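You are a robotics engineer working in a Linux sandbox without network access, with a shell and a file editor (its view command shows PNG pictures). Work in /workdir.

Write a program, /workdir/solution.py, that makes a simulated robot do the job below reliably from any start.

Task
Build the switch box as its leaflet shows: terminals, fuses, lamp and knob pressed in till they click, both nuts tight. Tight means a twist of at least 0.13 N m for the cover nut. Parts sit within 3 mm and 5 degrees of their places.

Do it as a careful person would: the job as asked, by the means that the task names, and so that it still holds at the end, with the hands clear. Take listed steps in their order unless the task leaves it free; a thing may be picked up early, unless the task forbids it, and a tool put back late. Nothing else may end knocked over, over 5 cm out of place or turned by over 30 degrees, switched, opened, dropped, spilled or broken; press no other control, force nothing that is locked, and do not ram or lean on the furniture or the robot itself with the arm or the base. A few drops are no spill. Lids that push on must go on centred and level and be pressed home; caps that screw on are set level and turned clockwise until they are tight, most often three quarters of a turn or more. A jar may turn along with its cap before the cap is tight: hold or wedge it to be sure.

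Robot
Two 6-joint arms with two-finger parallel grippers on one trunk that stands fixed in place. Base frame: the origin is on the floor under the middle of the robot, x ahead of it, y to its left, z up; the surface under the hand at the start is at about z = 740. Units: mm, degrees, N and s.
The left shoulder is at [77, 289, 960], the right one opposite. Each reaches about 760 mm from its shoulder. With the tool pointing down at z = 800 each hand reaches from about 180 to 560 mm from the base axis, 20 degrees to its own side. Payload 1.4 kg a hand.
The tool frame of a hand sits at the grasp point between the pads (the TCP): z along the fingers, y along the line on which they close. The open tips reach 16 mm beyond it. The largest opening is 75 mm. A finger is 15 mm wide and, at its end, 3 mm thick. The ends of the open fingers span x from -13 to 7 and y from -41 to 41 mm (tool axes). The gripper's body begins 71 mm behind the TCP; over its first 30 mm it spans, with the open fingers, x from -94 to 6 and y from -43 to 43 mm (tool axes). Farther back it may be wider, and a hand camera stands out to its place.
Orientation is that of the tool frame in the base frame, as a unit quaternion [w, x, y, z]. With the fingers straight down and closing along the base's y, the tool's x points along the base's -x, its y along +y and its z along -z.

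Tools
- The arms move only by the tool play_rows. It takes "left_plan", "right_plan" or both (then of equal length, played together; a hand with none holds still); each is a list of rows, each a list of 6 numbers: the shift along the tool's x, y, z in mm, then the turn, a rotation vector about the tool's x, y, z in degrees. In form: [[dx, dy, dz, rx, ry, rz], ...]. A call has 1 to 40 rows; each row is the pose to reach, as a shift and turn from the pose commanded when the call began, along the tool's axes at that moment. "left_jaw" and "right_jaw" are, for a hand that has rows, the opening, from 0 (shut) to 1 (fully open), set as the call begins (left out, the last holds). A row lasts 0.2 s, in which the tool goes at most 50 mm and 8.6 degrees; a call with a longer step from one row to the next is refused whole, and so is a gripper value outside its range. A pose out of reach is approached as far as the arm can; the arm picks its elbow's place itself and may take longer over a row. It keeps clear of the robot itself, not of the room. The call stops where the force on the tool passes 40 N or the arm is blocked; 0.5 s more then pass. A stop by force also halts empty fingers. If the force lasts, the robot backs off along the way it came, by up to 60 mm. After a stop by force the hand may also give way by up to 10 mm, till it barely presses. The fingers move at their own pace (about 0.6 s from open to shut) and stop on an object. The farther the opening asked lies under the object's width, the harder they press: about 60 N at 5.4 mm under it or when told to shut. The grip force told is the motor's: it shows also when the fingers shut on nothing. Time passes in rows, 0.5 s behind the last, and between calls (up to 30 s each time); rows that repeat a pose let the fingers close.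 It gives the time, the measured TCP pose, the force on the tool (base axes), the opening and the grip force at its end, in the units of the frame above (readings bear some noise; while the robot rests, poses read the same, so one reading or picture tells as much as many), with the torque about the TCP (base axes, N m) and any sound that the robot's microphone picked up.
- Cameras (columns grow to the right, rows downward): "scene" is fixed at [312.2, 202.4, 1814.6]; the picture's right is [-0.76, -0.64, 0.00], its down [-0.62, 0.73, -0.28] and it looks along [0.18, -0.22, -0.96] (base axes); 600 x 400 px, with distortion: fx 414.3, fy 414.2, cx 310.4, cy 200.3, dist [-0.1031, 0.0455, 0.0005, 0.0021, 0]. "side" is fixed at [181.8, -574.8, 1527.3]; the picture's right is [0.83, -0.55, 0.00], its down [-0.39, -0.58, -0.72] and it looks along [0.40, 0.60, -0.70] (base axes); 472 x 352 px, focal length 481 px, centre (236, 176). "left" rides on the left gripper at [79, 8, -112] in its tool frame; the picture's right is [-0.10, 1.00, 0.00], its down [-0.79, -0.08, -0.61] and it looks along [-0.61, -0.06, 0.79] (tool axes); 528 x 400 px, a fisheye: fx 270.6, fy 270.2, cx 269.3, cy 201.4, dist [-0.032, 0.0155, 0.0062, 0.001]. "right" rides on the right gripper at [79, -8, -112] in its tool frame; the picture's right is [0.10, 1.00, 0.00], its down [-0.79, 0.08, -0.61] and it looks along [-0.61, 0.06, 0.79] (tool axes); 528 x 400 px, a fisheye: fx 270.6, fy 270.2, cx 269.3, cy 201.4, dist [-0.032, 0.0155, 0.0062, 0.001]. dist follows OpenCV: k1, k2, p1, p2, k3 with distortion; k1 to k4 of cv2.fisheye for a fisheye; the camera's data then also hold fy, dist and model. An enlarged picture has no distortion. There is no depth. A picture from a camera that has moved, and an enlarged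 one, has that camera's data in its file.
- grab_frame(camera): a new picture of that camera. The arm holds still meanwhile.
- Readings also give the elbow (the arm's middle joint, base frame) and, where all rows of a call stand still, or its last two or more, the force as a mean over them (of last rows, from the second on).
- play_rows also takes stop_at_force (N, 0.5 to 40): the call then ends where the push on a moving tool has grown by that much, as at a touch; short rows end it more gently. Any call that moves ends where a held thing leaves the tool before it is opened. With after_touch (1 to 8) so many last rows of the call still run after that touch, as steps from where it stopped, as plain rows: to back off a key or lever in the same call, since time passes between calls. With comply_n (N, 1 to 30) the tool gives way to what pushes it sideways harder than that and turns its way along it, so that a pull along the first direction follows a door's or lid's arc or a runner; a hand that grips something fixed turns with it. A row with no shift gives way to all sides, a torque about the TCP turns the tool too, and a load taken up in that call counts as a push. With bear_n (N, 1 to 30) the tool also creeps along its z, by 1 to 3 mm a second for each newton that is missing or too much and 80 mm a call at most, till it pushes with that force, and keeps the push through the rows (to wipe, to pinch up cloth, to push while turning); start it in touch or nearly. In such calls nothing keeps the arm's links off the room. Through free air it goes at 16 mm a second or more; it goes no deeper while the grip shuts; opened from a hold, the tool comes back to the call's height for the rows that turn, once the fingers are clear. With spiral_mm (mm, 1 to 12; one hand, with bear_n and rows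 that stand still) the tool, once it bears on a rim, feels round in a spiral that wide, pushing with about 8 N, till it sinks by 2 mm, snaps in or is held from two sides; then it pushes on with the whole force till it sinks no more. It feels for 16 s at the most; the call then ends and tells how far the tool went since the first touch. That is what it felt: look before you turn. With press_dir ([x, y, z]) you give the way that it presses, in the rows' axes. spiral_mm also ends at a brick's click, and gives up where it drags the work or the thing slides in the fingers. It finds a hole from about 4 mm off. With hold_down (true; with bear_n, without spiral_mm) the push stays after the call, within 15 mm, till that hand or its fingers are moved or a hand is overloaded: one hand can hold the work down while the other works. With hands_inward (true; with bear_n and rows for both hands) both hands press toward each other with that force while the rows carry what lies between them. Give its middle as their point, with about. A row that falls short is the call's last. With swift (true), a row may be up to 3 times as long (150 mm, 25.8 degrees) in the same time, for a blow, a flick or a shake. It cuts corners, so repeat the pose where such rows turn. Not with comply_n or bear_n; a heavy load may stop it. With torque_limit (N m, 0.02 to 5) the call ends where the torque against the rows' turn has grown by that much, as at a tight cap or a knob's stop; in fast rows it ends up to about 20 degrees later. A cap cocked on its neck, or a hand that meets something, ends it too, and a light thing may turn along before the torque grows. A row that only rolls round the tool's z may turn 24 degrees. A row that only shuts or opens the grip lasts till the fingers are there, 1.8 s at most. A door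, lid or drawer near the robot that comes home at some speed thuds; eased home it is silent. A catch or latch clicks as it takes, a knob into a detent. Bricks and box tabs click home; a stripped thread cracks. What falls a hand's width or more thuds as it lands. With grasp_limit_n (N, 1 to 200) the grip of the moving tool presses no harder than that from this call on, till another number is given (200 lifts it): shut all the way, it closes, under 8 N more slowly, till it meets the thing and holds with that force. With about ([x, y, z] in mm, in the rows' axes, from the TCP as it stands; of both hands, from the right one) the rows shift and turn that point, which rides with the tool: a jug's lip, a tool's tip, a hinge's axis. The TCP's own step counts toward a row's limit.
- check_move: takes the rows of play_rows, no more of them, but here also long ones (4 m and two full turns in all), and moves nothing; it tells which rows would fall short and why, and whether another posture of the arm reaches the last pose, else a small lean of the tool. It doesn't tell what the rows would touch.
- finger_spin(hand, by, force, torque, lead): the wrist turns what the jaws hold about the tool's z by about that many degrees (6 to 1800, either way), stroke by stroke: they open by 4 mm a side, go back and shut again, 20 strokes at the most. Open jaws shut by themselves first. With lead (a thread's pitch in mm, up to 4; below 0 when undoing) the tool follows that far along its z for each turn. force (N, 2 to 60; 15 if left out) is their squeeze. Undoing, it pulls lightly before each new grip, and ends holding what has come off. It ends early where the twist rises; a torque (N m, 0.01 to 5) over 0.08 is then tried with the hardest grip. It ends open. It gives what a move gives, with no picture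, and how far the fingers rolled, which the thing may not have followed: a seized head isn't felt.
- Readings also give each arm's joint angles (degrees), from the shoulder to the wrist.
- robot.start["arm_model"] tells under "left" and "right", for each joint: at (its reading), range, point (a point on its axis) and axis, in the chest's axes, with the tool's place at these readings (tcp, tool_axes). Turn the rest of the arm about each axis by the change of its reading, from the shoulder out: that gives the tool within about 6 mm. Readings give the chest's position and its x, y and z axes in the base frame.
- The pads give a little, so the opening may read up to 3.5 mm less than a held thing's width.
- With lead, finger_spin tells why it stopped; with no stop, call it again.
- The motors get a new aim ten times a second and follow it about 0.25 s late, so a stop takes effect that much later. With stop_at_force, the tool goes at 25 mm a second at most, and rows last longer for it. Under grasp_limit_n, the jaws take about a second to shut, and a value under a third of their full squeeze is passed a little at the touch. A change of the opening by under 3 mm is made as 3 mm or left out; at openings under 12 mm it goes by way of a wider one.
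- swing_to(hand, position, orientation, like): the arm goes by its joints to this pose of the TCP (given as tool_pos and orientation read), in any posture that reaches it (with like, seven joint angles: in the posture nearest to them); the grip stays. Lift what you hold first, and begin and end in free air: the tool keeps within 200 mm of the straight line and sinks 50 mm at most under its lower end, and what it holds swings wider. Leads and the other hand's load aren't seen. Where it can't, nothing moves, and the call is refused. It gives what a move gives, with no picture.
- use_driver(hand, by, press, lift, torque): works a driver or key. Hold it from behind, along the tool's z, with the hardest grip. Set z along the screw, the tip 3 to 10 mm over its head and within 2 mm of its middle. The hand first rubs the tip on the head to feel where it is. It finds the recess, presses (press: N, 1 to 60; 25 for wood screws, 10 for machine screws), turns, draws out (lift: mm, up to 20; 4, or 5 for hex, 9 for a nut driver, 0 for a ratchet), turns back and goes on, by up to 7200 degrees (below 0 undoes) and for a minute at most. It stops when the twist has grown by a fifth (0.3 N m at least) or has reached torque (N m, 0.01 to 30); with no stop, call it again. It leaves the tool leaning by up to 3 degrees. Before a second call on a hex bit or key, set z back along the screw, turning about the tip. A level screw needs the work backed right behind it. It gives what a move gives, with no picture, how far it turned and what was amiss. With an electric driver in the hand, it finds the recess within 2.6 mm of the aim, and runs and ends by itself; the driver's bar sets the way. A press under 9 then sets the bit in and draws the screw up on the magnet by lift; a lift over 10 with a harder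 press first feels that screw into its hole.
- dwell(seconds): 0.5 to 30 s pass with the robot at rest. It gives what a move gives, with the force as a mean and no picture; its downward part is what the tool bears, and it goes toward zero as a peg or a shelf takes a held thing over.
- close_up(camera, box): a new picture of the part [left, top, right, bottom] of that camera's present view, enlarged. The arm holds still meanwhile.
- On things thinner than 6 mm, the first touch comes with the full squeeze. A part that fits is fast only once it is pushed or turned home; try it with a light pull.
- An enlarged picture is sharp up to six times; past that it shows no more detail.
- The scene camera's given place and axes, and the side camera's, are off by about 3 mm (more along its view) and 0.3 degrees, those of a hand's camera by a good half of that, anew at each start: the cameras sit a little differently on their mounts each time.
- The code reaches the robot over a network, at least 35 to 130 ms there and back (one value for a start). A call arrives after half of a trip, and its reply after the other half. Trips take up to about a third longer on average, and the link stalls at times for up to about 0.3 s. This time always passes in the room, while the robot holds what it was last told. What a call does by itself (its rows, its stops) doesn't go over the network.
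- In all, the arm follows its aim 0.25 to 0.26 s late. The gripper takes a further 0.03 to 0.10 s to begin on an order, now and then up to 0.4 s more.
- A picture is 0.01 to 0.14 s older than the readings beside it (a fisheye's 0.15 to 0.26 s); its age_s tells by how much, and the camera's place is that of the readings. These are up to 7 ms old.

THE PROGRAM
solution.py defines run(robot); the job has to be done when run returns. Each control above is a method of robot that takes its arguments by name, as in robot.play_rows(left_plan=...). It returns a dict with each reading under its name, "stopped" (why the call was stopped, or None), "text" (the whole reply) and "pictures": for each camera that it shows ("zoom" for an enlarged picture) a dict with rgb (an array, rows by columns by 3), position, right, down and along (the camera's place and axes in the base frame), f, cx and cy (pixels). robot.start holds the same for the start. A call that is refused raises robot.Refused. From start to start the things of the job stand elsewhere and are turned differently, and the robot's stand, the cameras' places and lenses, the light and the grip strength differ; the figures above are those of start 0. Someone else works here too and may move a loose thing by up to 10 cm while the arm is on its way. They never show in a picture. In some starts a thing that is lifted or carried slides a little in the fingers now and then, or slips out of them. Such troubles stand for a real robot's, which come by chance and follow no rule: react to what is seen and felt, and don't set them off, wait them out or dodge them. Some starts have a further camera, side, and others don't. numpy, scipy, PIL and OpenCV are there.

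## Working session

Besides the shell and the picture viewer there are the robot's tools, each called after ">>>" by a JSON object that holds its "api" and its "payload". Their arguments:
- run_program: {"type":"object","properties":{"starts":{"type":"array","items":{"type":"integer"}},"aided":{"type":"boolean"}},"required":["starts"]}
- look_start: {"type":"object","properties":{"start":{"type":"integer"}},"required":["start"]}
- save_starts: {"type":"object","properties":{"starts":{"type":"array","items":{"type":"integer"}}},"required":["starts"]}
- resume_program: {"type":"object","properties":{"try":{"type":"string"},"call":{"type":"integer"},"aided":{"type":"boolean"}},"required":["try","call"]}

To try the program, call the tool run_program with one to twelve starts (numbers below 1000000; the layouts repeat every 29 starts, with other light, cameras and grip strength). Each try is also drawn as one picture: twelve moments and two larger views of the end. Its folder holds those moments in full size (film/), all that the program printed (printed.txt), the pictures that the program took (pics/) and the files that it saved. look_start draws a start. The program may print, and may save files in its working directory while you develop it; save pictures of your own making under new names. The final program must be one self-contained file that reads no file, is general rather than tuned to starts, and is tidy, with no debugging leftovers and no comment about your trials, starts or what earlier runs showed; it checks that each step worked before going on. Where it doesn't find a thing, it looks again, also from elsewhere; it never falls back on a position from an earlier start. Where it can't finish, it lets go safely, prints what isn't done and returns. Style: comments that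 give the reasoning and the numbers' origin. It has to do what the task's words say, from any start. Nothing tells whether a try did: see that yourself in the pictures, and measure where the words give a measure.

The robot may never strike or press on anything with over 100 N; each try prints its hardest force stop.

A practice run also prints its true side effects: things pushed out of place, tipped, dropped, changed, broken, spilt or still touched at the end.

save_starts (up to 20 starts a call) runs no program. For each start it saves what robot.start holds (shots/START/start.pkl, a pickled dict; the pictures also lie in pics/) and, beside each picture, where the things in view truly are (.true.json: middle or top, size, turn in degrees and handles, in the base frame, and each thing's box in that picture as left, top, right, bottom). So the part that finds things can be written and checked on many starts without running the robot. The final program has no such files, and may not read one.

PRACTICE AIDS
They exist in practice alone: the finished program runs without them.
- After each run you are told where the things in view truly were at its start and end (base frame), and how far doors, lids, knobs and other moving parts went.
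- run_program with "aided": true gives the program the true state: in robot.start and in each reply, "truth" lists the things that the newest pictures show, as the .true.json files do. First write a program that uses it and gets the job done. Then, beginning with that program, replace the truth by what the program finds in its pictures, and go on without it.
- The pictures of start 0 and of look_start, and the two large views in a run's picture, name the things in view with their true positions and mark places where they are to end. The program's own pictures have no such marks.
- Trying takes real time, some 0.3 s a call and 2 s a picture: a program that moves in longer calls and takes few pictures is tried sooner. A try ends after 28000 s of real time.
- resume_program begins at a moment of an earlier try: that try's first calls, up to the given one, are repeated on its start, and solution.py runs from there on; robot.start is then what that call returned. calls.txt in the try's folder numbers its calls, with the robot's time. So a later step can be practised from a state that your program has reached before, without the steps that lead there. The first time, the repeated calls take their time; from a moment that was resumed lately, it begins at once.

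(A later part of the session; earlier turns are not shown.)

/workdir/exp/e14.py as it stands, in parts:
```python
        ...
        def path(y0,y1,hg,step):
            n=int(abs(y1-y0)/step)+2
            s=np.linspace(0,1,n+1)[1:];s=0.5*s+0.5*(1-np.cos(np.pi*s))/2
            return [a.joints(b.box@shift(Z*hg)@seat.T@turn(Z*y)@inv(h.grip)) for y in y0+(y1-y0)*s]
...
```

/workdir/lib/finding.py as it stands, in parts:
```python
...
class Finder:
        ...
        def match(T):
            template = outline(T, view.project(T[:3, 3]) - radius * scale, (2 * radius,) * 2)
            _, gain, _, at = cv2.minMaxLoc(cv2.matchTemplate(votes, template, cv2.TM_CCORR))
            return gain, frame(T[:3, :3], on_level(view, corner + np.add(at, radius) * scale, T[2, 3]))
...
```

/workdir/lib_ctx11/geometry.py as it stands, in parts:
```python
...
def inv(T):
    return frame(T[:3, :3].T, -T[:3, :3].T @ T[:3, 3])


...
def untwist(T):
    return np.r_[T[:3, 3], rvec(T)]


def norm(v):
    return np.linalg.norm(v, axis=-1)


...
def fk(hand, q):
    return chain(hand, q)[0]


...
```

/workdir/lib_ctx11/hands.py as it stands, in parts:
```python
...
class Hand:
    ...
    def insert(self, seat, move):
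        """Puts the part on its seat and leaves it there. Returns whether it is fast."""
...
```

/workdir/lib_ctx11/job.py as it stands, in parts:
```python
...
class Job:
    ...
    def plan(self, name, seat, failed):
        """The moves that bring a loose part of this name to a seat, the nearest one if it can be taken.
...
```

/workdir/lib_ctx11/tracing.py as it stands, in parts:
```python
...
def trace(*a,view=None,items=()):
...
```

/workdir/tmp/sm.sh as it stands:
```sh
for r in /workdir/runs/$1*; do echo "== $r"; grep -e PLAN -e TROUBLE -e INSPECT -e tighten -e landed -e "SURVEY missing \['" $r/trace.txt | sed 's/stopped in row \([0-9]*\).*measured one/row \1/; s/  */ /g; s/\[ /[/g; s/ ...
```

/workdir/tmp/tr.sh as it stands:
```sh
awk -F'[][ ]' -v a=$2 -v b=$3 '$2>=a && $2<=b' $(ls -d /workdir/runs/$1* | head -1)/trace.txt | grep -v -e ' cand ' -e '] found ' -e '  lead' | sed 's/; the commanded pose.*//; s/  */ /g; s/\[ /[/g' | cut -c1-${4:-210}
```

```bash
cd /workdir && for s in 55 30 62; do bash tmp/sm.sh 037_start$s 190; done
```

```text
== /workdir/runs/037_start55
44 PLAN green terminal 3.66 ['l w40 d1.5 CD20>CD20 (0.0,0.0)@-131,90,7', 'l w40 d1.5 BD35>CD55 (0.0,0.0)@-51,150,14', 'l w40 d7.0 BD5>BD5 (0.0,0.0)'] 
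92 landed [0. 0. 0.] [1.1 -0.78 -3.96 0.06 -0.52 0.13]
99 INSPECT green terminal [0. -0.01 0.24 0.01 0.01 -0.58] 0.71 
99 PLAN blue terminal 1.35 ['l w40 d1.5 CD40>CD40 (0.0,0.2)'] 
119 landed [0. 0. 0.] [0.77 -0.89 -4.4 -0.73 -0.72 -1.23]
127 INSPECT blue terminal [-0.04 -0.16 0.35 0.68 -0.2 -0.05] 0.76 
127 PLAN grey terminal 4.63 ['r w40 d1.5 CD50>CD50 (0.2,0.2)@-131,9,7', 'l w40 d1.5 BD35>CD55 (0.0,0.0)@-110,-210,14', 'l w40 d1.5 CD25>CD25 (0.0,0.4)'] 
173 landed [0. 0. 0.] [0.8 -0.43 -4.33 0.12 -0.44 -0.76]
181 INSPECT grey terminal [-0.12 -0.09 0.33 0.29 -0.22 0.5 ] 0.46 
181 PLAN fuse carrier 3.21 ['r w42 d4.0 CD25>CD25 (0.1,0.0)@-50,-251,9', 'r w42 d1.5 BD35>CD55 (0.0,0.7)'] 
215 landed [-0. 0. -0.] [-0.01 0.1 -8.41 0.24 0.15 0.1 ]
224 INSPECT fuse carrier [0.5 -0.22 -0.45 -0.35 0.08 -0.16] 0.94 
224 PLAN fuse carrier 3.81 ['l w18 d1.5 CD50>BD40 (0.1,0.0)@-31,249,21', 'l w18 d1.5 BD30>CD60 (0.0,0.7)'] 
254 TROUBLE fuse carrier the fuse carrier does not sit in the fingers as it should 
275 PLAN fuse carrier 2.46 ['l w18 d1.5 BD35>CD55 (0.1,0.6)'] 
308 landed [-1.5 0.08 0. ] [2.09 -0.5 -9.26 0.25 -0.23 -0.01]
322 landed [1.5 -0.08 -0. ] [-0.35 -0.37 -8.03 0.02 0.61 0.26]
330 INSPECT fuse carrier [0.23 -0.01 0.23 0.34 -1.33 0.02] 0.75 
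330 PLAN cable grommet 1.03 ['l w13 d10.0 CD15>CD15 (0.0,0.0)'] 
346 landed [0. 0. 0.] [0.78 -0.18 -17.43 0.09 -0.54 -0.47]
353 INSPECT cable grommet [0. 0.3 -0.89 -0.18 0.11 0.06] 0.90 
353 PLAN cable grommet 1.04 ['l w13 d10.0 CD20>CD20 (0.0,0.0)'] 
368 landed [0. 0. 0.] [-0.55 0.16 -21.53 -0.12 0.11 0.84]
378 landed [-0.6 -0. -0. ] [0.71 -0.39 -18.18 -0.4 -0.36 1.82]
385 INSPECT cable grommet [-0.1 0.41 -1.35 -0.04 -0.16 0.05] 0.83 
385 PLAN cover panel 1.09 ['l w60 d10.0 CD30>CD30 (0.0,0.1)'] 
405 landed [0. -0. -0.] [1.73 -0.77 -12.56 -0.29 -0.65 -0.01]
412 INSPECT cover panel [0.02 0.38 -0.41 0.13 0.18 -0.06] 0.96 
412 PLAN cover nut 1.09 ['l w21 d4.0 CD10>CD10 (0.0,0.0)'] 
426 landed [0. -0. -0.] [0.53 -0.06 -11.87 -0.5 0.31 0.66]
431 PLAN turning l w21 d4.0 CD10>CD10 (0.0,0.0) 
434 INSPECT cover nut [-0.44 0.01 5.52 -0.03 -0.05 0.01] 0.56 
501 tighten free [-0.02 -0.01 0.07] [1.4 0.5 7.9] 60.40 [0.4 0.9 1.6 0.72 0.81 155.68] [] 
507 tighten stop row 28 [0.17 -0.31 -0.07] [-0.5 -0.7 2.9] 60.00 [-0.15 -0.88 1.04 0.47 0.21 109.02] [] 
513 INSPECT cover nut [-0.35 0.15 -0.3 -0.01 -0.13 0. ] 0.57 
521 tighten stop row 3 [-0.03 -0.32 -0.33] [-1.1 1.4 1.8] 60.40 [-0.82 -1.16 0.19 -0.22 0.17 5.61] [] 
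528 INSPECT cover nut [-0.39 0.12 -0.38 -0.01 -0.17 -0. ] 0.57 
528 PLAN cover nut 1.82 ['r w21 d1.5 CD40>CD40 (0.1,0.5)'] 
548 landed [0. 0. -0.] [1.14 0.44 -9.96 0.13 -0.25 -0.99]
553 PLAN turning l w21 d1.5 CD30>CD30 (0.0,0.3) 
558 INSPECT cover nut [-0.2 0.24 5.89 -0.06 0.13 0. ] 0.59 
605 tighten free [-0.12 -0.26 0.04] [-6.8 3.2 12.6] 59.60 [0.79 -1.43 2.79 -0.27 -0.89 124.11] [] 
606 TROUBLE cover nut row 2 
623 PLAN turning l w21 d1.5 CD45>CD45 (0.1,0.4) 
627 INSPECT cover nut [-0.16 0.31 0.35 0.07 -0.08 0. ] 0.68 
634 tighten stop row 30 [0.09 0.09 -0.25] [5.4 0.1 3.3] 60.00 [0.57 0.88 1.59 -0.32 0.01 115.89] [] 
642 tighten stop row 3 [-0.08 -0.15 -0.28] [-4.4 6.4 -1.4] 59.90 [0.02 1.92 0.55 0.02 -0.37 2.42] [] 
649 INSPECT cover nut [-0.19 0.33 0.11 0.05 -0.15 0. ] 0.67 
649 PLAN fluted knob 1.08 ['l w27 d4.0 CD0>CD0 (0.0,0.0)'] 
662 landed [-0. -0. -0.] [1.15 -0.87 -2.1 -0.7 -0.56 0.02]
670 INSPECT fluted knob [-0.44 -0.02 0.37 0.03 0.02 -0. ] 0.69 
670 PLAN pilot lamp 1.27 ['r w18 d1.5 CD30>CD30 (0.0,0.1)'] 
690 landed [0. 0. -0.] [0.68 0.47 -12.89 -1.14 0.42 -1.5 ]
697 INSPECT pilot lamp [0.17 -0.14 -0.33 0.48 0.16 -0. ] 0.70 
== /workdir/runs/037_start30
50 PLAN green terminal 2.61 ['r w40 d1.5 CD45>BD45 (0.2,0.0)@-130,-109,14', 'l w40 d7.0 CD35>CD35 (0.0,0.1)'] 
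82 landed [0. 0. 0.] [0.79 -0.85 -5.32 -0.49 -0.01 0.35]
91 INSPECT green terminal [-0.01 -0.17 0.34 0.58 -0.18 -0.24] 0.77 
91 PLAN blue terminal 3.94 ['r w40 d4.0 CD5>CD5 (0.1,0.0)@-130,-109,7', 'r w40 d1.5 BD35>CD55 (0.0,0.0)@-130,-189,14', 'l w40 d1.5 CD40>CD40 (0.0,0.1)'] 
141 landed [0. 0. 0.] [0.31 -0.34 -2.75 -0.29 -0.17 -0.05]
149 INSPECT blue terminal [-0.04 -0.22 0.25 0.73 -0.24 -0.42] 0.75 
149 PLAN grey terminal 4.66 ['r w40 d1.5 CD45>CD45 (0.2,0.2)@-130,211,7', 'l w40 d1.5 BD35>CD55 (0.0,0.0)@-130,-109,14', 'l w40 d1.5 CD25>CD25 (0.0,0.5)'] 
197 landed [0. 0. 0.] [0.6 -0.03 -1.84 -0.46 -0.12 0.4 ]
204 INSPECT grey terminal [-0.11 -0.08 0.39 0.21 -0.4 -0.31] 0.47 
204 PLAN fuse carrier 3.17 ['r w42 d4.0 CD25>CD25 (0.1,0.0)@-130,-109,9', 'r w42 d1.5 BD35>CD55 (0.0,0.7)'] 
240 landed [-0. 0. -0.] [-0.31 0.27 -8.37 0.11 -0.02 -0.29]
248 INSPECT fuse carrier [-0.25 -0.26 -0.62 0.06 0.48 -0.33] 0.81 
248 PLAN fuse carrier 1.49 ['r w18 d1.5 CD25>CD25 (0.1,0.2)'] 
263 landed [0. 0. -0.] [0.55 0.35 -8.28 0.43 0.21 0.36]
272 INSPECT fuse carrier [0.03 -0.02 -0.82 -0.02 0.02 -0.05] 0.71 
272 PLAN cable grommet 1.03 ['l w13 d10.0 CD15>CD15 (0.0,0.0)'] 
289 landed [0. 0. 0.] [0.73 0.34 -18.99 0.17 -0.12 -0.87]
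296 INSPECT cable grommet [-0.01 0.42 -0.41 -0.41 0.09 0.12] 0.85 
296 PLAN cable grommet 1.03 ['r w13 d10.0 CD15>CD15 (0.0,0.0)'] 
314 landed [0. 0. 0.] [1.02 0.18 -18. 0.01 -0.17 0.38]
321 INSPECT cable grommet [-0.17 -0.18 -0.7 0.24 0.1 0.22] 0.78 
321 PLAN cover panel 1.09 ['l w60 d10.0 CD30>CD30 (0.0,0.1)'] 
338 landed [0. -0. -0.] [1.51 -0.57 -10.2 -0.61 -0.43 -0.07]
345 INSPECT cover panel [-1.06 -0.32 -0.55 -0.09 0.2 -0.27] 0.92 
345 PLAN cover nut 1.61 ['l w21 d1.5 CD12>CD55 (0.0,0.4)'] 
364 landed [0. -0. -0.] [0.71 -0.16 -8.24 0.12 1.14 0.28]
368 PLAN turning l w21 d4.0 CD15>CD15 (0.0,0.0) 
371 INSPECT cover nut [0.01 0.09 5.95 0.14 -0.11 0. ] 0.56 
434 tighten stop row 25 [0.01 -0.14 -0.12] [-1.8 -0.7 2.7] 60.10 [1.56 0.86 1.9 -0.2 -0.15 96.77] [] 
439 tighten stop row 3 [0.14 0.08 -0.24] [0.2 0.1 3.4] 59.70 [0.21 -0.25 0.87 0.1 0.53 5.72] [] 
446 INSPECT cover nut [-0.03 0.17 -0.09 0.06 0.01 0. ] 0.54 
446 PLAN cover nut 1.39 ['r w21 d1.5 CD30>CD30 (0.0,0.2)'] 
464 landed [0. 0. -0.] [0.49 0.27 -13.31 0.48 0.07 -0.76]
471 landed [-1.29 -0.77 0. ] [0.88 0.55 -13.62 0.48 -0.12 -0.26]
478 landed [1.29 0.77 -0. ] [-0.35 -0.23 -8.62 0.24 0.15 -0.5 ]
482 PLAN turning r w21 d1.5 CD30>CD30 (0.0,0.2) 
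485 INSPECT cover nut [0.17 -0.3 6.3 0.13 0.21 0. ] 0.58 
536 tighten free [0.17 -0.12 0.06] [-4.5 -4. 12.2] 60.10 [1.35 0.95 3.53 1.12 -0.36 123.93] [] 
537 TROUBLE cover nut row 2 
559 PLAN turning r w21 d1.5 CD45>CD45 (0.1,0.3) 
563 INSPECT cover nut [0.4 -0.35 0.41 0.3 0.06 0. ] 0.61 
570 tighten stop row 3 [0.1 0. -0.28] [-4.5 -0.8 -2. ] 60.00 [-0.92 1.75 1.03 -0.21 -0.3 4.36] [] 
577 INSPECT cover nut [0.35 -0.33 0.34 0.25 -0.13 -0. ] 0.64 
577 PLAN fluted knob 1.27 ['r w27 d1.5 CD25>CD25 (0.0,0.1)'] 
594 landed [0. 0. -0.] [0.19 0.18 -7.84 -0.58 0.43 0.1 ]
604 INSPECT fluted knob [0.23 0.17 -0.03 -0.04 0.12 -0. ] 0.76 
604 PLAN pilot lamp 1.10 ['r w18 d4.0 BD15>BD15 (0.0,0.0)'] 
621 landed [-0. 0. -0.] [0.81 0.7 -11.81 -0.01 -0.21 0.26]
631 INSPECT pilot lamp [0.37 -0.12 1.05 -0.06 0.32 -0. ] 0.75 
== /workdir/runs/037_start62
48 PLAN green terminal 3.40 ['r w22 d1.5 CD0>BD0 (0.0,0.0)@-130,-70,7', 'r w40 d1.5 BD35>CD55 (0.0,0.9)'] 
80 landed [0. 0. 0.] [0.13 0.94 -5.07 -0.19 -0.4 0.57]
87 INSPECT green terminal [0.24 -0.25 1.87 0.17 0.19 -0.03] 0.82 
100 INSPECT green terminal [0.21 -0.27 1.8 0.21 0.16 -0.15] 0.82 
113 INSPECT green terminal [0.72 -0.12 -0.44 0.05 0.12 -0.57] 0.80 
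113 PLAN blue terminal 2.78 ['l w40 d1.5 CD45>BD45 (0.2,0.0)@-131,110,14', 'l w40 d4.0 BD0>CD0 (0.0,0.2)'] 
125 TROUBLE blue terminal the fingers meet something at the blue terminal 
145 PLAN blue terminal 3.19 ['r w40 d1.5 CD45>BD45 (0.6,0.0)@-130,-70,14', 'l w40 d4.0 BD0>CD0 (0.0,0.2)'] 
155 TROUBLE blue terminal the fingers meet something at the blue terminal 
175 PLAN blue terminal 3.34 ['r w40 d1.5 BD35>CD55 (0.7,0.0)@-130,-70,14', 'l w40 d4.0 BD0>CD0 (0.0,0.2)'] 
175 PLAN shove blue terminal left [356.67 -130.63 763.12] [287.38 -199.93 763.12] [0.36 -0.61 -0.71] [0.74 -0.28 0.61] 
182 TROUBLE blue terminal the blue terminal had to be shoved into the open 
201 PLAN blue terminal 2.75 ['l w40 d1.5 BD35>CD55 (0.1,0.0)@-130,-70,14', 'l w40 d4.0 BD0>CD0 (0.0,0.2)'] 
212 TROUBLE blue terminal the fingers meet something at the blue terminal 
231 PLAN blue terminal 3.35 ['l w40 d1.5 BD35>CD55 (0.1,0.0)@-130,-70,14', 'l w40 d4.0 BD0>CD0 (0.0,0.2)'] 
242 TROUBLE blue terminal the fingers meet something at the blue terminal 
263 PLAN blue terminal 3.46 ['l w40 d1.5 CD50>BD40 (0.2,0.0)@-130,-70,14', 'l w40 d4.0 BD0>CD0 (0.0,0.2)'] 
263 PLAN shove blue terminal left [346.26 -200.42 763.37] [248.26 -200.42 763.37] [0.23 -0.44 -0.87] [0.1 0.9 -0.43] 
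270 TROUBLE blue terminal the blue terminal had to be shoved into the open 
288 PLAN blue terminal 3.84 ['r w40 d4.0 CD0>BD0 (0.0,0.0)@-130,-70,7', 'r w40 d1.5 BD35>CD55 (0.0,0.0)@-130,-70,14', 'l w40 d4.0 BD0>CD0 (0.0,0.2)'] 
335 landed [0. 0. 0.] [0.81 -0.57 -3.31 -0.07 -0.71 -0.1 ]
343 INSPECT blue terminal [0.06 0.07 0.41 -0.2 -0.15 -0.18] 0.71 
343 PLAN grey terminal 3.49 ['r w40 d1.5 CD45>BD45 (0.6,0.0)@-130,-70,14', 'l w40 d1.5 CD25>CD25 (0.0,0.4)'] 
378 landed [0. 0. 0.] [0.24 0.3 -5.14 0.45 -0.08 0.15]
385 INSPECT grey terminal [0.03 -0.01 0.34 0.42 -0.24 0.19] 0.56 
385 PLAN fuse carrier 1.61 ['r w18 d1.5 CD35>CD35 (0.2,0.2)'] 
407 landed [0. 0. -0.] [1.37 0.04 -9.11 0.4 0.09 -0.01]
415 landed [-1.5 -0.09 0. ] [1.35 0.2 -9.26 0.62 -0.19 -0.54]
425 landed [1.5 0.09 -0. ] [-1.87 -0.14 -9.01 0.37 0.78 0.06]
434 INSPECT fuse carrier [0.23 -0.09 -0.44 0.01 -0.34 0.18] 0.77 
434 PLAN fuse carrier 3.04 ['r w42 d1.5 CD45>BD45 (0.0,0.1)@35,-237,16', 'r w18 d1.5 CD35>CD35 (0.0,0.4)'] 
472 landed [0. 0. -0.] [0.26 -0.21 -7.96 0.43 0.27 0.12]
481 INSPECT fuse carrier [0.15 -0.22 -1.02 0.44 -0.12 -0.04] 0.70 
481 PLAN cable grommet 1.15 ['l w13 d7.0 CD35>CD35 (0.0,0.1)'] 
497 landed [0. 0. 0.] [0.02 0.27 -21.5 0.35 -0.48 -0.34]
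506 landed [-0.6 -0. -0. ] [1.29 -0.47 -17.51 0.44 -0.52 -0.59]
513 INSPECT cable grommet [-0.01 0.26 -0.13 -0.36 0.21 0.29] 0.88 
513 PLAN cable grommet 1.07 ['l w13 d10.0 CD25>CD25 (0.0,0.1)'] 
527 landed [0. 0. 0.] [0.99 -0.63 -17.79 -0.11 -0.29 -0.89]
534 INSPECT cable grommet [-0.1 0.17 -0.62 -0.18 -0.04 0.11] 0.82 
534 PLAN cover panel 1.07 ['l w60 d10.0 CD25>CD25 (0.0,0.1)'] 
550 landed [0. -0. -0.] [0.45 -0.07 -14.59 -0.09 -0.01 -0.13]
558 INSPECT cover panel [-0.54 0.34 -0.21 0.06 0.2 -0.05] 0.96 
558 PLAN cover nut 1.10 ['l w21 d4.0 CD10>CD10 (0.0,0.0)'] 
571 landed [0. -0. -0.] [0.45 -0.42 -10.34 -0.52 0.23 -0.3 ]
576 PLAN turning l w21 d4.0 CD10>CD10 (0.0,0.0) 
578 INSPECT cover nut [-0.68 0.07 6.07 0.1 -0.1 0. ] 0.57 
645 tighten stop row 24 [0.09 -0.14 -0.08] [-0.6 0.1 2.5] 59.70 [0.66 -2.11 2.12 0.11 0.08 92.31] [] 
650 tighten stop row 3 [-0.03 0. -0.26] [0.1 1.2 2.5] 59.80 [-0.03 -0.5 0.8 -0.06 0. 4.79] [] 
657 INSPECT cover nut [-0.28 0.08 0.88 0.05 0.01 0. ] 0.62 
657 PLAN cover nut 2.67 ['l w21 d1.5 BD33>CD60 (0.9,0.6)'] 
677 landed [0. -0. 0.] [1.22 -1.45 -8.1 0.03 -0.84 0.57]
681 PLAN turning r w21 d1.5 CD35>CD35 (0.0,0.3) 
686 INSPECT cover nut [-0.35 -0.27 6.5 0.14 0.04 0. ] 0.63 
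692 TROUBLE cover nut the fingers miss the nut 
712 PLAN turning l w21 d1.5 CD35>CD35 (0.0,0.4) 
716 INSPECT cover nut [-0.16 -0.1 6.29 0.07 0. -0. ] 0.61 
771 tighten stop row 19 [0.01 -0.2 -0.05] [-2.3 0. 3.3] 60.10 [1.2 -1.11 1.9 -0.23 -0.71 71.22] [] 
777 tighten stop row 3 [-0.08 -0.07 -0.23] [-4.3 4.9 -0.9] 59.70 [1.1 0.12 1.67 -0.34 0.07 3.4 ] [] 
784 INSPECT cover nut [-0.2 -0.01 0.67 0.35 0.09 0. ] 0.60 
784 PLAN fluted knob 1.34 ['r w27 d1.5 CD35>CD35 (0.0,0.1)'] 
799 landed [0. 0. -0.] [0.59 0.49 -8.92 0.15 0.05 -0.09]
808 INSPECT fluted knob [-0.56 -0.01 1.05 -0.12 0.03 -0. ] 0.75 
822 INSPECT fluted knob [-0.6 0.06 0.84 -0.02 0. -0. ] 0.73 
836 INSPECT fluted knob [-0.59 0.03 -0.19 -0.12 -0.13 0. ] 0.83 
836 PLAN pilot lamp 1.19 ['r w18 d4.0 BD25>BD25 (0.0,0.1)'] 
854 landed [-0. 0. -0.] [0.87 0.88 -11.42 -0.05 -0.14 0.92]
863 INSPECT pilot lamp [-0.09 0.01 1.76 0.03 0.07 -0. ] 0.65 
```

```bash
cd /workdir && cat > tmp/clk.py <<'E'
import re,glob,sys
for r in sorted(sum((glob.glob(f'/workdir/runs/{p}*') for p in sys.argv[1:]),[])):
    print('==',r[14:]);cur=None;seq=[];plan='';n=0
    for l in open(r+'/trace.txt'):
        m=re.match(r'\[(\d+) \d+s\] (.*)',l)
        if not m: continue
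        t=m.group(2)
        if t.startswith('PLAN') and 'turning' not in t and 'shove' not in t: plan=t.split("'")[-2] if "'" in t else ''
        if t.startswith('landed'): seq=[]
        if t.startswith('press'):
            f=re.findall(r'\[([^\]]*)\]',t);seq.append(f"{t.split()[1]}:{float(f[1].split()[2]):.0f}"+('!' if 'snap' in t else ''))
        if 'blocked' in t and 'play' in t: seq.append('BLK')
        if t.startswith('INSPECT'):
            name=t[8:t.index('[')]
            if not any(k in name for k in('nut','grommet','panel')):
                n+=1
                if n<14: print('  ',m.group(1),name[:8],plan[:24].ljust(24),' '.join(seq),'h=',re.findall(r'\[([^\]]*)\]',t)[0].split()[2])
            seq=[]
E
python3 tmp/clk.py 034 035 036 037
```

```text
== 034_start85
   86 green te l w40 d10.0 CD25>CD25 (0 8:11 14:16 20:21 26:26! h= 0.39
   159 blue ter l w40 d4.0 CD0>BD0 (0.0, 2:4 7:10 8:9 14:19 20:22 26:27 BLK h= 1.29
   173 blue ter l w40 d4.0 CD0>BD0 (0.0, 8:12 14:19 20:24! h= 0.54
   256 grey ter l w40 d1.5 CD25>CD25 (0. 8:8 14:14! h= 0.44
   329 fuse car r w42 d1.5 BD35>CD55 (0. 2:4 7:7 8:11 14:17! h= -0.12
   377 fuse car r w18 d1.5 CD35>CD35 (0. 2:3 7:7 8:10 14:16! h= -0.59
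   1599 fluted k l w27 d1.5 CD30>CD30 (0. 8:9 14:17 20:20 26:26! h= -0.56
   1656 pilot la r w18 d4.0 BD25>BD25 (0. 8:11 14:18! h= 2.12
   1665 pilot la r w18 d4.0 BD25>BD25 (0.  h= -0.44
== 035_start68
   116 green te l w40 d10.0 CD0>BD0 (0.0 8:10 14:16 20:20! h= 0.62
   174 blue ter l w40 d4.0 CD0>BD0 (0.0, 8:9 14:15 20:22! h= 0.52
   218 grey ter l w40 d1.5 CD25>CD25 (0. 8:9 14:14 20:19! h= 0.49
   420 fuse car r w18 d1.5 CD50>CD50 (0. 2:5 7:8 8:10 BLK h= -0.35
   546 fuse car r w18 d1.5 CD45>CD45 (0. 2:5 7:7 8:10 BLK h= 0.04
   1001 fluted k l w27 d4.0 BD10>BD10 (0. 8:10 14:16 20:22 26:27! h= 0.36
   1028 pilot la r w18 d1.5 CD30>CD30 (0. 8:12 14:16 20:22 BLK h= -0.99
== 036_start36
   84 green te r w40 d7.0 CD40>CD40 (0. 8:8 14:15! h= 0.52
   135 blue ter l w40 d1.5 CD40>CD40 (0. 8:10 14:15 20:23! h= 0.38
   184 grey ter l w40 d7.0 CD40>CD40 (0. 8:9 14:17 20:22! h= 0.47
   229 fuse car r w42 d1.5 BD35>CD55 (0. 2:4 8:11 14:16! h= -1.18
   285 fuse car r w42 d1.5 CD25>CD25 (0. 2:3 7:6 8:11 14:16! h= -0.85
   608 fluted k r w27 d4.0 BD10>BD10 (0. 2:4 8:12 14:17 20:22! h= -0.48
   633 pilot la r w18 d4.0 CD0>CD0 (0.0, 8:9 14:16 20:22! h= -0.61
== 036_start42
   101 green te l w40 d7.0 BD5>BD5 (0.0, 8:10 14:14 20:21 26:26 BLK h= 0.37
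   160 blue ter l w40 d4.0 BD0>CD0 (0.0, 8:9 14:15 20:21! h= 0.38
   236 grey ter l w40 d1.5 CD25>CD25 (0. 8:11 14:16! h= 0.58
   281 fuse car r w42 d1.5 BD35>CD55 (0. 2:3 7:8 8:11 14:16! h= -0.46
   319 fuse car r w18 d1.5 CD35>CD35 (0. 2:5 7:8 8:9 14:16! h= -1.11
   625 fluted k r w27 d1.5 CD35>CD35 (0. 2:1 8:11 14:17 BLK h= 0.65
   639 fluted k r w27 d1.5 CD35>CD35 (0. 8:11 14:16 BLK h= -0.74
   664 pilot la r w18 d4.0 CD25>CD25 (0. 8:9 14:16 20:22 26:26! h= -0.4
== 036_start46
   120 green te l w40 d7.0 CD35>CD35 (0. 8:11 14:16! h= 0.4
   176 blue ter l w40 d1.5 CD40>CD40 (0. 8:10 14:16 20:22 26:26! h= 0.31
   233 grey ter l w40 d1.5 CD25>CD25 (0. 8:11 14:17 20:22 26:27! h= -3.69
   285 fuse car r w42 d1.5 BD35>CD55 (0. 2:4 7:8 8:10 14:16 BLK h= -0.48
   366 fuse car r w18 d1.5 CD25>CD25 (0. 2:3 8:12 14:15 20:22! h= -1.2
   714 fluted k r w27 d1.5 CD25>CD25 (0. 8:10 14:16 20:22! h= -0.26
   738 pilot la r w18 d4.0 BD10>BD10 (0. 8:11 14:17 20:23! h= 0.17
== 037_start30
   91 green te l w40 d7.0 CD35>CD35 (0. 8:10 14:16 20:22 26:28! h= 0.34
   149 blue ter l w40 d1.5 CD40>CD40 (0. 8:9 14:18 20:23! h= 0.25
   204 grey ter l w40 d1.5 CD25>CD25 (0. 8:13 14:18! h= 0.39
   248 fuse car r w42 d1.5 BD35>CD55 (0. 2:5 8:11 14:16! h= -0.62
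   272 fuse car r w18 d1.5 CD25>CD25 (0. 2:3 7:7 8:10 14:16! h= -0.82
   604 fluted k r w27 d1.5 CD25>CD25 (0. 2:0 8:8 14:16 20:23 BLK h= -0.03
   631 pilot la r w18 d4.0 BD15>BD15 (0. 8:10 14:17 20:22 26:26! h= 1.05
== 037_start45
   73 green te l w40 d1.5 BD40>CD50 (0. 8:10 14:15 20:21 26:26! h= 0.6
   133 blue ter l w40 d4.0 BD0>CD0 (0.0, 8:9! h= 0.25
   211 grey ter l w40 d1.5 CD25>CD25 (0. 8:12 14:15 20:21! h= 0.36
   250 fuse car r w42 d1.5 BD35>CD55 (0. 8:11 BLK h= -0.17
   276 fuse car r w18 d1.5 CD45>CD45 (0. 2:4 7:7 8:11 BLK h= -1.03
   712 fluted k l w27 d1.5 CD20>CD20 (0. 8:10 14:15 20:21 26:26! h= 0.46
   737 pilot la r w18 d1.5 CD30>CD30 (0. 8:8 14:15 BLK h= -0.68
== 037_start50
   93 green te l w40 d7.0 BD5>BD5 (0.0, 8:8 14:15 20:22! h= -0.08
== 037_start53
   87 green te r w40 d1.5 BD35>CD55 (0. 8:10 14:15! h= 0.71
   126 blue ter l w40 d1.5 CD40>CD40 (0. 8:10 14:16! h= 0.38
   169 grey ter l w40 d7.0 CD40>CD40 (0. 8:10 14:16! h= 0.49
   219 fuse car r w18 d1.5 CD25>CD25 (0. 2:4 7:8 8:11 14:17 20:21! h= -1.19
   262 fuse car r w42 d1.5 CD25>CD25 (0. 2:4 7:7 8:10 14:15! h= -0.69
   718 fluted k r w27 d4.0 BD15>BD15 (0. 8:10 14:16 20:21! h= -0.45
   743 pilot la r w18 d4.0 CD0>BD0 (0.0, 8:9 14:16! h= -0.11
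== 037_start55
   99 green te l w40 d7.0 BD5>BD5 (0.0, 8:10 14:17! h= 0.24
   127 blue ter l w40 d1.5 CD40>CD40 (0. 8:10 14:15 20:23! h= 0.35
   181 grey ter l w40 d1.5 CD25>CD25 (0. 8:10 14:16 20:21! h= 0.33
   224 fuse car r w42 d1.5 BD35>CD55 (0. 2:3 7:6 8:11 BLK h= -0.45
   330 fuse car l w18 d1.5 BD35>CD55 (0. 2:4 8:13 BLK h= 0.23
   670 fluted k l w27 d4.0 CD0>CD0 (0.0, 8:11 14:18 20:22! h= 0.37
   697 pilot la r w18 d1.5 CD30>CD30 (0. 8:9! h= -0.33
== 037_start62
   87 green te r w40 d1.5 BD35>CD55 (0. 8:10 BLK h= 1.87
   100 green te r w40 d1.5 BD35>CD55 (0. 8:10 BLK h= 1.8
   113 green te r w40 d1.5 BD35>CD55 (0. 8:12 BLK h= -0.44
   343 blue ter l w40 d4.0 BD0>CD0 (0.0, 8:12 14:16 20:22! h= 0.41
   385 grey ter l w40 d1.5 CD25>CD25 (0. 8:9 14:16! h= 0.34
   434 fuse car r w18 d1.5 CD35>CD35 (0. 2:4 7:8 8:10 14:15! h= -0.44
   481 fuse car r w18 d1.5 CD35>CD35 (0. 2:3 7:8 8:10 14:15! h= -1.02
   808 fluted k r w27 d1.5 CD35>CD35 (0. 2:3 8:12 14:15 BLK h= 1.05
   822 fluted k r w27 d1.5 CD35>CD35 (0. 8:13 14:16 BLK h= 0.84
   836 fluted k r w27 d1.5 CD35>CD35 (0. 8:11 14:17 BLK h= -0.19
   863 pilot la r w18 d4.0 BD25>BD25 (0. 8:8 14:14 20:20! h= 1.76
== 037_start67
   75 green te r w40 d1.5 BD35>CD55 (0. 8:9 14:15 BLK h= 1.61
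   90 green te r w40 d1.5 BD35>CD55 (0. 8:11 14:18 20:24 BLK h= 1.65
   104 green te r w40 d1.5 BD35>CD55 (0. 8:12 14:18 BLK h= 1.55
   119 green te r w40 d1.5 BD35>CD55 (0. 8:12 14:18 20:23 BLK h= 1.69
   133 green te r w40 d1.5 BD35>CD55 (0. 8:12 14:18 BLK h= 1.54
   147 green te r w40 d1.5 BD35>CD55 (0. 8:10 14:17 BLK h= 1.72
   162 green te r w40 d1.5 BD35>CD55 (0. 8:11 14:18 20:24 BLK h= 1.55
   177 green te r w40 d1.5 BD35>CD55 (0. 8:12 14:17 20:24 BLK h= 1.53
   191 green te r w40 d1.5 BD35>CD55 (0. 8:12 14:18 BLK h= 1.38
   204 green te r w40 d1.5 BD35>CD55 (0. 8:11 14:18 20:25 BLK h= 1.57
   218 green te r w40 d1.5 BD35>CD55 (0. 8:12 14:16 BLK h= 1.66
   233 green te r w40 d1.5 BD35>CD55 (0. 8:11 14:18 20:22 BLK h= 1.62
   248 green te r w40 d1.5 BD35>CD55 (0. 8:11 14:17 20:25 BLK h= 1.69
```

```bash
cd /workdir && bash tmp/tr.sh 037_start30 533 538 250; bash tmp/tr.sh 037_start53 479 485 250;  bash tmp/tr.sh 037_start53 513 520 250; bash tmp/tr.sh 037_start62 686 692 250
```

```text
[533 1896s] learn right 3 184 0.96 2.36 [0.06 0.04 -0.83 0.02 0.04 -0.02] #111
[533 1896s] box [-0.95 0.03 -0. 0. -0. -0.21] 
[534 1899s] play r 1 [23.18 58.14 55.12 56.8 26.29 66.6 ] [-0.41 2.03 -2.1 0.63 0.48 0.22] [-7.9 -1.7 0.5] 20.20 
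[535 1902s] play r 2 [23.24 57.88 55.76 56.46 25.91 66.5 ] [-0.34 3.09 0.98 1.53 -2.06 0.31] [4.9 2.4 10.3] 20.20 
[536 1935s] play r 34 [33.71 56.98 57.7 54.41 -28.1 -61.7 ] [0.18 4.7 2.74 1.51 2.39 -0.72] [-4.5 -4. 12.2] 20.20 
[536 1935s] tighten free [0.17 -0.12 0.06] [-4.5 -4. 12.2] 60.10 [1.35 0.95 3.53 1.12 -0.36 123.93] [] 
[537 1938s] play r 15 [33.67 57.48 57.59 54.4 -28.21 -61.8 ] [-10.98 2.68 -4.78 3.14 54.99 128.68] [-0.9 0.8 3.7] 30.10 stopped in row 2 (right hand): the force on the tool passed its limit at 40 N (the readings are from after the stop)
[537 1938s] TROUBLE cover nut stopped in row 2 (right hand): the force on the tool passed its limit at 40 N (the readings are from after the stop)
[538 1942s] play r 2 [33.67 57.47 57.51 54.43 -28.21 -61.79] [0.03 -0.2 -0.11 -0.07 -0.13 -0.17] [-2.4 -2.4 0.7] 30.10 
[479 1547s] refit cover nut 130 0.70 1.99 [525.01 50.89 804.55] [-0.25 -0.28 0.54] [0.29 0.32 0. ] [27.35 27.36 27.36 27.37 -18.52 22.55 22.51 22.52] #103
[479 1547s] INSPECT cover nut [-0.37 0.07 0.54 0.42 -0.08 0. ] 0.70 
[479 1547s] truth 
[480 1551s] play l 23 [-39.43 52.22 58. 55.99 44.19 68.6 ] [-0.25 1.39 -0.93 0.47 0.87 0.32] [-3.2 3.3 -0.2] 30.40 
[481 1552s] learn left 1 177 0.96 2.45 [-0.17 -0.95 -0.12 -0.04 -0.05 -0.04] #104
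[481 1552s] box [1.27 0.84 0. 0. -0. -0.85] 
[482 1555s] play l 10 [-39.52 54.25 63.51 47.99 44.28 68.7 ] [-0.25 1.7 0.01 0.01 0.99 0.3 ] [0.5 -0.5 1.1] 30.40 
[482 1555s] settle 0 [0.24 0.94 -0.32 0.28 0.04 0.05] 
[483 1556s] play l 7 [-39.55 55.51 64.72 45.81 44.29 68.7 ] [-0.22 1.62 0.02 -0.09 0.97 0.32] [-0.9 0.7 1.1] 30.40 
[484 1568s] play l 18 [-20.64 43.18 90.91 15.91 -30.72 -41.6 ] [1.57 15. -24.43 29.71 -8.66 -26.22] [1.2 1.3 0.7] 0.00 stopped in row 14 (left hand): the held thing left the tool
[484 1568s] TROUBLE cover nut stopped in row 14 (left hand): the held thing left the tool
[485 1571s] play l 2 [-20.61 43.25 91.07 17.29 -29.61 -41.1 ] [-0.04 1.59 0.81 1.33 0.5 -0.61] [0.9 0.5 1.1] 0.00 
[513 1616s] play r 24 [31.22 48.81 64.98 31.98 30.3 42.9 ] [-0.28 1.34 -0.48 0.73 0.53 0.51] [-3. -0.5 0.4] 30.00 
[514 1617s] learn right 1 187 0.92 3.52 [0.65 0.05 -0.88 0.07 -0.02 -0.06] #108
[514 1617s] box [1.32 -0.29 0. 0. -0. -0.89] 
[515 1619s] play r 10 [30.94 54.14 63.12 31.7 30.21 43.1 ] [-0.22 1.47 -1.19 0.83 -0.53 0.4 ] [-6.4 -3.7 0.6] 30.00 
[515 1619s] settle 0 [-0.11 0.16 -0.1 -0.09 0.09 -0.01] 
[516 1621s] play r 7 [30.92 55.17 64.09 29.7 30.21 43.1 ] [-0.2 1.46 0.44 -0.46 -0.62 0.4 ] [-2.4 -0.6 1.2] 30.00 
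[517 1624s] play r 1 [30.9 55.19 64.11 29.72 30.31 43.1 ] [-0.18 1.44 0.41 -0.48 -0.72 0.41] [-4.1 -1.6 2. ] 20.40 
[518 1628s] play r 3 [30.95 55.39 64.08 30.09 30.08 43.1 ] [-0.23 3.1 2.28 5.94 -3.08 0.38] [2.8 3.1 8.1] 20.40 
[519 1632s] play r 26 [31.71 52. 70.84 22.14 26.41 34.69] [12.84 9.91 -5.8 16.33 -54.76 -82.11] [-5.4 -2.9 -1.4] 20.20 stopped in row 3 (right hand): the torque grew by the amount asked
[519 1632s] tighten stop stopped in row 3 (right hand): the torque grew by the amount asked
[519 1632s] TROUBLE cover nut stopped in row 3 (right hand): the torque grew by the amount asked
[520 1636s] play r 2 [31.66 52.33 69.89 23.38 26.98 36.11] [0.02 -0.52 0.8 -1.27 -0.56 -1.44] [-3. -1.1 -0.9] 20.20 
[686 2047s] refit cover nut 147 0.63 6.95 [522.7 -6.46 810.5 ] [0.19 -0.4 6.5 ] [-0.01 0.14 0. ] [-19.4 26.07 26.14 26.1 22.9 22.93 22.93 22.89] #124
[686 2047s] INSPECT cover nut [-0.35 -0.27 6.5 0.14 0.04 0. ] 0.63 
[686 2047s] truth 
[687 2052s] play r 25 [27.09 51.62 55.08 52.06 29.99 58.21] [-0.33 1.31 -1. 0.73 0.58 0.29] [-4.8 -0.5 0.3] 30.00 
[688 2053s] learn right 1 356 0.95 4.50 [0.92 -0.11 -0.91 -0. -0.01 -0.04] #125
[688 2053s] box [-1.82 2.79 -0. -0. 0. 0.74] 
[689 2055s] play r 11 [26.89 57.08 54.08 50.49 29.8 58.1 ] [-0.41 1.3 -1.18 0.13 -0.67 0.53] [-8.2 -3. -0.2] 30.00 
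[689 2055s] settle 0 [-0.64 -0.6 -0.03 -0.16 0.12 0.02] 
[690 2057s] play r 7 [26.86 57.49 56.08 48.08 29.79 58.1 ] [-0.38 1.53 0.03 -0.11 -0.78 0.44] [-1.9 -0.7 2.2] 30.00 
[691 2068s] play r 17 [39.69 56.58 57.91 46.48 -31.39 -56.61] [0.13 3.38 -0.12 2.58 0.76 -0.2 ] [-2.8 -2.9 5.1] 21.00 
[691 2068s] stroke 1 6.00 [-0.21 0.4 1.53 -0.39 -0.07 0.12] [0.08 0. 0.04] [-2.8 -2.9 5.1] 21.00 14.50 
[692 2076s] play r 14 [27.24 57.19 56.29 48.5 29.51 58.4 ] [-0.34 1.64 -1.39 0.59 0.75 0.1 ] [-7.9 -2.1 -0.2] 30.20 
[692 2076s] back [1.8 -1.45 -2.66 0.12 0.33 -0.33] [0.72 -0.58 -1.06] 
[692 2076s] TROUBLE cover nut the fingers miss the nut 
```

```bash
cd /workdir && cat > tmp/blk.py <<'E'
import re,glob,sys
sys.path.insert(0,'/workdir/lib')
from geometry import *
np.set_printoptions(precision=1,suppress=True,linewidth=200)
rows=[]
for r in sorted(sum((glob.glob(f'/workdir/runs/{p}*') for p in sys.argv[1:]),[])):
    L=open(r+'/trace.txt').read().split('\n');prev=None
    for i,l in enumerate(L):
        m=re.match(r'\[(\d+) \d+s\] +play (\w) (\d+) \[([^\]]*)\] \[([^\]]*)\] \[([^\]]*)\] (\S+) ?(.*)',l)
        if not m: continue
        q,e,f=(np.array(m.group(k).split(),float) for k in (4,5,6));h={'l':'left','r':'right'}[m.group(2)]
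        blk='blocked' in m.group(8)
        if blk or (i+1<len(L) and '] press' in L[i+1]):
            q0=prev if blk and prev is not None else q
            d=untwist(inv(fk(h,q0))@fk(h,q+e));da=untwist(inv(fk(h,preva))@fk(h,q+e))
            rows.append((norm(d[:3]),norm(d[3:]),np.abs(q+e-q0).max(),blk,m.group(8)[8:17],r[14:],m.group(1),d,q+e-q0,norm(da[:3]),norm((fk(h,q)-fk(h,prev))[:3,3]),m.group(8)[-28:]))
        prev=q;preva=q+e
rows=[r for r in rows if not (r[5]=='037_start67' and int(r[6])>150)]
print('blocked');
for r in sorted([r for r in rows if r[3]],key=lambda r:r[0]): print(f'{r[0]:.0f}mm {r[1]:.1f}deg',r[4],r[5],r[6],r[7][:3],r[8],f'step {r[9]:.0f} moved {r[10]:.1f}',r[11] if 'outside' in r[11] else '')
print('free')
for r in sorted([r for r in rows if not r[3]],key=lambda r:-r[0])[:32]: print(f'{r[0]:.0f}mm {r[1]:.1f}deg',r[5],r[6],r[7][:3],r[8],f'step {r[9]:.0f} moved {r[10]:.1f}')
print('free by angle')
for r in sorted([r for r in rows if not r[3]],key=lambda r:-r[1])[:12]: print(f'{r[0]:.0f}mm {r[1]:.1f}deg',r[5],r[6],r[7][:3],r[8],f'step {r[9]:.0f} moved {r[10]:.1f}')
E
python3 tmp/blk.py 034 035 036 037
```

```text
blocked
126mm 19.0deg in row 4  037_start62 82 [113.3  50.9  22.5] [ 0.1  7.4  2.8  8.  -6.7  0.6] step 50 moved 2.6 
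126mm 19.6deg in row 4  037_start62 109 [113.4  51.3  21.4] [ 0.1  7.3  3.1  7.8 -7.1 -0.2] step 51 moved 3.8 
127mm 19.5deg in row 4  037_start62 96 [113.3  52.9  22.3] [ 0.2  7.2  3.4  7.8 -6.7  0. ] step 51 moved 5.1 
129mm 22.3deg in row 4  037_start55 325 [122.3  39.  -11.6] [ 0.1  6.8  2.6 12.8 -3.5  0.4] step 52 moved 2.7 
134mm 20.3deg in row 4  035_start68 541 [119.4 -54.9  24.4] [0.1 7.6 3.9 8.3 3.8 0.4] step 51 moved 3.1 
135mm 20.8deg in row 4  037_start45 271 [121.8 -54.   22.8] [0.  7.5 3.8 9.1 3.9 0. ] step 52 moved 2.4 
139mm 21.1deg in row 4  037_start55 219 [121.5  64.5  17.8] [-0.   7.6  3.7  8.7 -6.2 -0.3] step 54 moved 2.1 
139mm 21.3deg in row 4  037_start45 245 [123.7  61.7  16.4] [ 0.3  7.2  4.3  8.5 -7.4  0. ] step 54 moved 2.2 
140mm 21.0deg in row 4  035_start68 415 [125.6 -57.5  20.4] [-0.2  7.5  4.   8.9  5.4 -0.2] step 54 moved 1.9 
145mm 25.4deg in row 4  037_start67 100 [123.1  76.1   7.5] [ -0.1   7.6   4.9   8.6 -13.8  -0.4] step 41 moved 7.5 
145mm 25.3deg in row 4  037_start67 129 [122.9  77.3   8.4] [ -0.2   7.6   5.1   8.3 -13.4  -0.6] step 41 moved 12.0 
149mm 25.1deg in row 4  037_start67 70 [120.8  85.2  14.3] [ -0.    8.6   4.5   8.8 -11.2  -0.9] step 42 moved 6.8 
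150mm 25.8deg in row 4  037_start67 143 [118.2  90.5  13.8] [  0.2   8.1   5.    9.8 -10.9  -0.8] step 42 moved 15.3 
151mm 24.2deg in row 4  036_start46 280 [128.1  77.5  19.2] [ -0.1   8.9   4.7   7.6 -11.6  -0. ] step 42 moved 2.1 
151mm 21.8deg in row 4  034_start85 154 [-51.7  90.4 109.9] [-0.1 11.3  6.5  2.7  7.3 -0.2] step 23 moved 8.9 
153mm 24.4deg in row 4  037_start62 832 [146.5 -19.4  41.2] [-0.   9.5  4.5 10.5  1.5 -0.3] step 44 moved 3.5 
154mm 24.5deg in row 4  037_start62 818 [146.9 -18.3  41.2] [-0.1  9.6  4.2 10.8  1.6 -0.8] step 43 moved 5.7 
154mm 25.5deg in row 4  037_start45 732 [149.1 -19.9  32.2] [ 0.2  8.7  5.4 11.4  0.6  0. ] step 42 moved 4.4 
155mm 24.1deg in row 4  037_start30 599 [137.7 -10.5  69.5] [-0.  11.1  5.8  7.2  1.4 -0.2] step 32 moved 4.0 
155mm 24.7deg in row 4  036_start42 635 [149.1   6.7  40.1] [-0.1  9.4  4.7 10.5 -0.5 -0.7] step 43 moved 3.4 
159mm 24.1deg in row 4  036_start42 96 [-66.8  94.4 109. ] [-0.  11.6  6.1  4.3 10.  -0.5] step 23 moved 8.6 
159mm 25.6deg in row 4  037_start62 803 [153.8 -21.8  35.7] [-0.1  9.3  5.1 11.2  1.8 -0.2] step 44 moved 4.5 
162mm 25.9deg in row 4  036_start42 620 [158.7   7.2  33.2] [-0.1  9.1  5.7 11.  -0.3 -0.1] step 45 moved 4.7 
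163mm 27.1deg in row 4  037_start67 115 [149.8  62.3  10.4] [ -0.1   9.6   5.3   5.2 -18.9   0.9] step 34 moved 6.7 
163mm 26.8deg in row 4  037_start67 86 [149.4  63.2  11.1] [ -0.1   9.8   5.2   5.4 -18.3   1. ] step 34 moved 6.9 
179mm 29.7deg in row 4  035_start68 1023 [171.7  12.9  47.7] [ 0.1 11.3  6.  12.4 -1.5  0.1] step 37 moved 5.5 
free
148mm 22.5deg 037_start30 86 [112.2 -78.4  57.2] [ 0.1 10.4  4.9  5.1  9.   0.3] step 33 moved 8.7
146mm 23.7deg 036_start46 171 [117.8 -75.5  43.3] [-0.   9.9  4.8  6.3 10.8  0.1] step 33 moved 5.9
144mm 23.7deg 036_start42 659 [130.7 -27.7  54.6] [-0.   9.8  5.5  8.2  2.5 -0.1] step 32 moved 7.2
144mm 22.5deg 034_start85 81 [ 87.4 -97.9  58.5] [0.2 9.5 6.  6.4 4.8 0.2] step 31 moved 4.3
142mm 23.3deg 035_start68 1022 [134.8   9.3  44. ] [ 0.   8.9  4.6  9.7 -1.2  0.1] step 39 moved 2.6
138mm 23.5deg 037_start45 68 [110.5 -76.4  30. ] [-0.3  8.8  5.2  3.3 15.2  0.8] step 31 moved 5.0
136mm 20.6deg 036_start42 95 [-56.   79.6  95. ] [-0.1  9.8  5.2  4.   8.4 -0.5] step 30 moved 4.2
132mm 20.4deg 036_start36 130 [104.9 -68.4  43.3] [ 0.1  8.7  4.1  6.1  7.7 -0. ] step 38 moved 5.4
131mm 19.2deg 036_start46 228 [ 87.3 -69.6  68.7] [-0.   9.8  5.2  3.9  4.7 -0.5] step 29 moved 4.8
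131mm 20.4deg 037_start30 626 [-80.2  49.2  90.9] [-0.   9.2  5.2  1.7 12.5  0.5] step 29 moved 7.9
129mm 21.2deg 037_start67 85 [119.3  48.4  12.8] [ -0.1   7.8   4.1   4.6 -13.9   0.6] step 40 moved 15.3
129mm 19.6deg 036_start36 179 [100.7 -68.8  42. ] [-0.1  7.9  5.2  4.6  7.8  0.5] step 37 moved 5.6
129mm 21.3deg 037_start67 114 [119.8  45.7  11.6] [ -0.1   7.6   4.2   4.1 -14.7   0.5] step 39 moved 11.8
129mm 18.4deg 034_start85 153 [-42.7  75.   95.4] [-0.1  9.5  5.5  2.3  6.2 -0.2] step 28 moved 3.3
125mm 20.2deg 037_start53 214 [108.  -45.7  42.6] [-0.2  8.1  4.2  7.7  2.   0.5] step 36 moved 7.9
124mm 18.3deg 037_start30 85 [ 93.1 -63.8  51.8] [0.1 8.5 4.6 3.5 6.9 0.6] step 35 moved 2.7
124mm 18.8deg 037_start30 144 [ 95.8 -64.1  44.3] [0.  8.4 4.3 4.  8.5 0.2] step 35 moved 3.4
123mm 18.9deg 037_start30 598 [107.4  -8.2  59.3] [-0.   8.8  4.5  5.6  1.  -0.2] step 35 moved 2.4
122mm 18.7deg 036_start46 709 [104.2 -26.6  57.3] [ 0.   8.5  4.5  5.7  0.9 -0.5] step 35 moved 4.1
120mm 18.5deg 036_start46 361 [102.2 -34.4  52.6] [-0.   8.4  4.1  6.   1.8  0. ] step 34 moved 5.7
120mm 19.0deg 036_start46 170 [ 96.8 -58.4  39.2] [0.1 8.3 3.5 5.1 8.3 0.4] step 34 moved 4.4
120mm 19.2deg 036_start42 658 [106.5 -21.9  49.9] [-0.   8.3  4.3  6.5  1.9 -0. ] step 34 moved 4.1
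118mm 18.2deg 036_start42 619 [113.7   4.5  31.3] [-0.1  6.6  4.1  7.4 -0.1 -0.2] step 47 moved 2.8
117mm 17.9deg 034_start85 80 [ 70.6 -77.3  51.3] [0.2 7.8 4.6 5.1 3.6 0.1] step 33 moved 2.8
116mm 18.2deg 037_start62 802 [110.2 -15.5  32.7] [-0.1  6.8  3.5  7.8  1.2 -0.2] step 47 moved 3.4
115mm 17.8deg 037_start53 713 [-58.2  62.   78. ] [ 0.   8.1  4.   3.6  8.9 -0.6] step 33 moved 3.1
115mm 17.6deg 037_start62 858 [-68.3  48.5  79.3] [-0.   7.7  4.2  2.6 10.   0. ] step 34 moved 2.9
115mm 17.4deg 034_start85 324 [102.3  47.7  22.7] [-0.2  6.5  3.9  5.2 -7.5 -0.2] step 46 moved 6.0
115mm 17.9deg 036_start42 276 [102.2  48.8  18.5] [ 0.1  6.4  3.5  6.2 -7.7 -0. ] step 47 moved 6.6
112mm 17.4deg 036_start42 634 [106.2   5.   35.7] [-0.   6.9  3.2  7.3 -0.3 -0.7] step 46 moved 3.6
112mm 18.2deg 037_start45 731 [107.3 -13.8  29.3] [ 0.2  6.3  3.9  8.   0.2 -0. ] step 45 moved 3.6
112mm 18.9deg 037_start45 67 [ 89.8 -60.1  27.9] [-0.3  7.4  3.7  3.  11.9  0.9] step 32 moved 2.2
free by angle
146mm 23.7deg 036_start46 171 [117.8 -75.5  43.3] [-0.   9.9  4.8  6.3 10.8  0.1] step 33 moved 5.9
144mm 23.7deg 036_start42 659 [130.7 -27.7  54.6] [-0.   9.8  5.5  8.2  2.5 -0.1] step 32 moved 7.2
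138mm 23.5deg 037_start45 68 [110.5 -76.4  30. ] [-0.3  8.8  5.2  3.3 15.2  0.8] step 31 moved 5.0
142mm 23.3deg 035_start68 1022 [134.8   9.3  44. ] [ 0.   8.9  4.6  9.7 -1.2  0.1] step 39 moved 2.6
148mm 22.5deg 037_start30 86 [112.2 -78.4  57.2] [ 0.1 10.4  4.9  5.1  9.   0.3] step 33 moved 8.7
144mm 22.5deg 034_start85 81 [ 87.4 -97.9  58.5] [0.2 9.5 6.  6.4 4.8 0.2] step 31 moved 4.3
129mm 21.3deg 037_start67 114 [119.8  45.7  11.6] [ -0.1   7.6   4.2   4.1 -14.7   0.5] step 39 moved 11.8
129mm 21.2deg 037_start67 85 [119.3  48.4  12.8] [ -0.1   7.8   4.1   4.6 -13.9   0.6] step 40 moved 15.3
136mm 20.6deg 036_start42 95 [-56.   79.6  95. ] [-0.1  9.8  5.2  4.   8.4 -0.5] step 30 moved 4.2
131mm 20.4deg 037_start30 626 [-80.2  49.2  90.9] [-0.   9.2  5.2  1.7 12.5  0.5] step 29 moved 7.9
132mm 20.4deg 036_start36 130 [104.9 -68.4  43.3] [ 0.1  8.7  4.1  6.1  7.7 -0. ] step 38 moved 5.4
125mm 20.2deg 037_start53 214 [108.  -45.7  42.6] [-0.2  8.1  4.2  7.7  2.   0.5] step 36 moved 7.9
```

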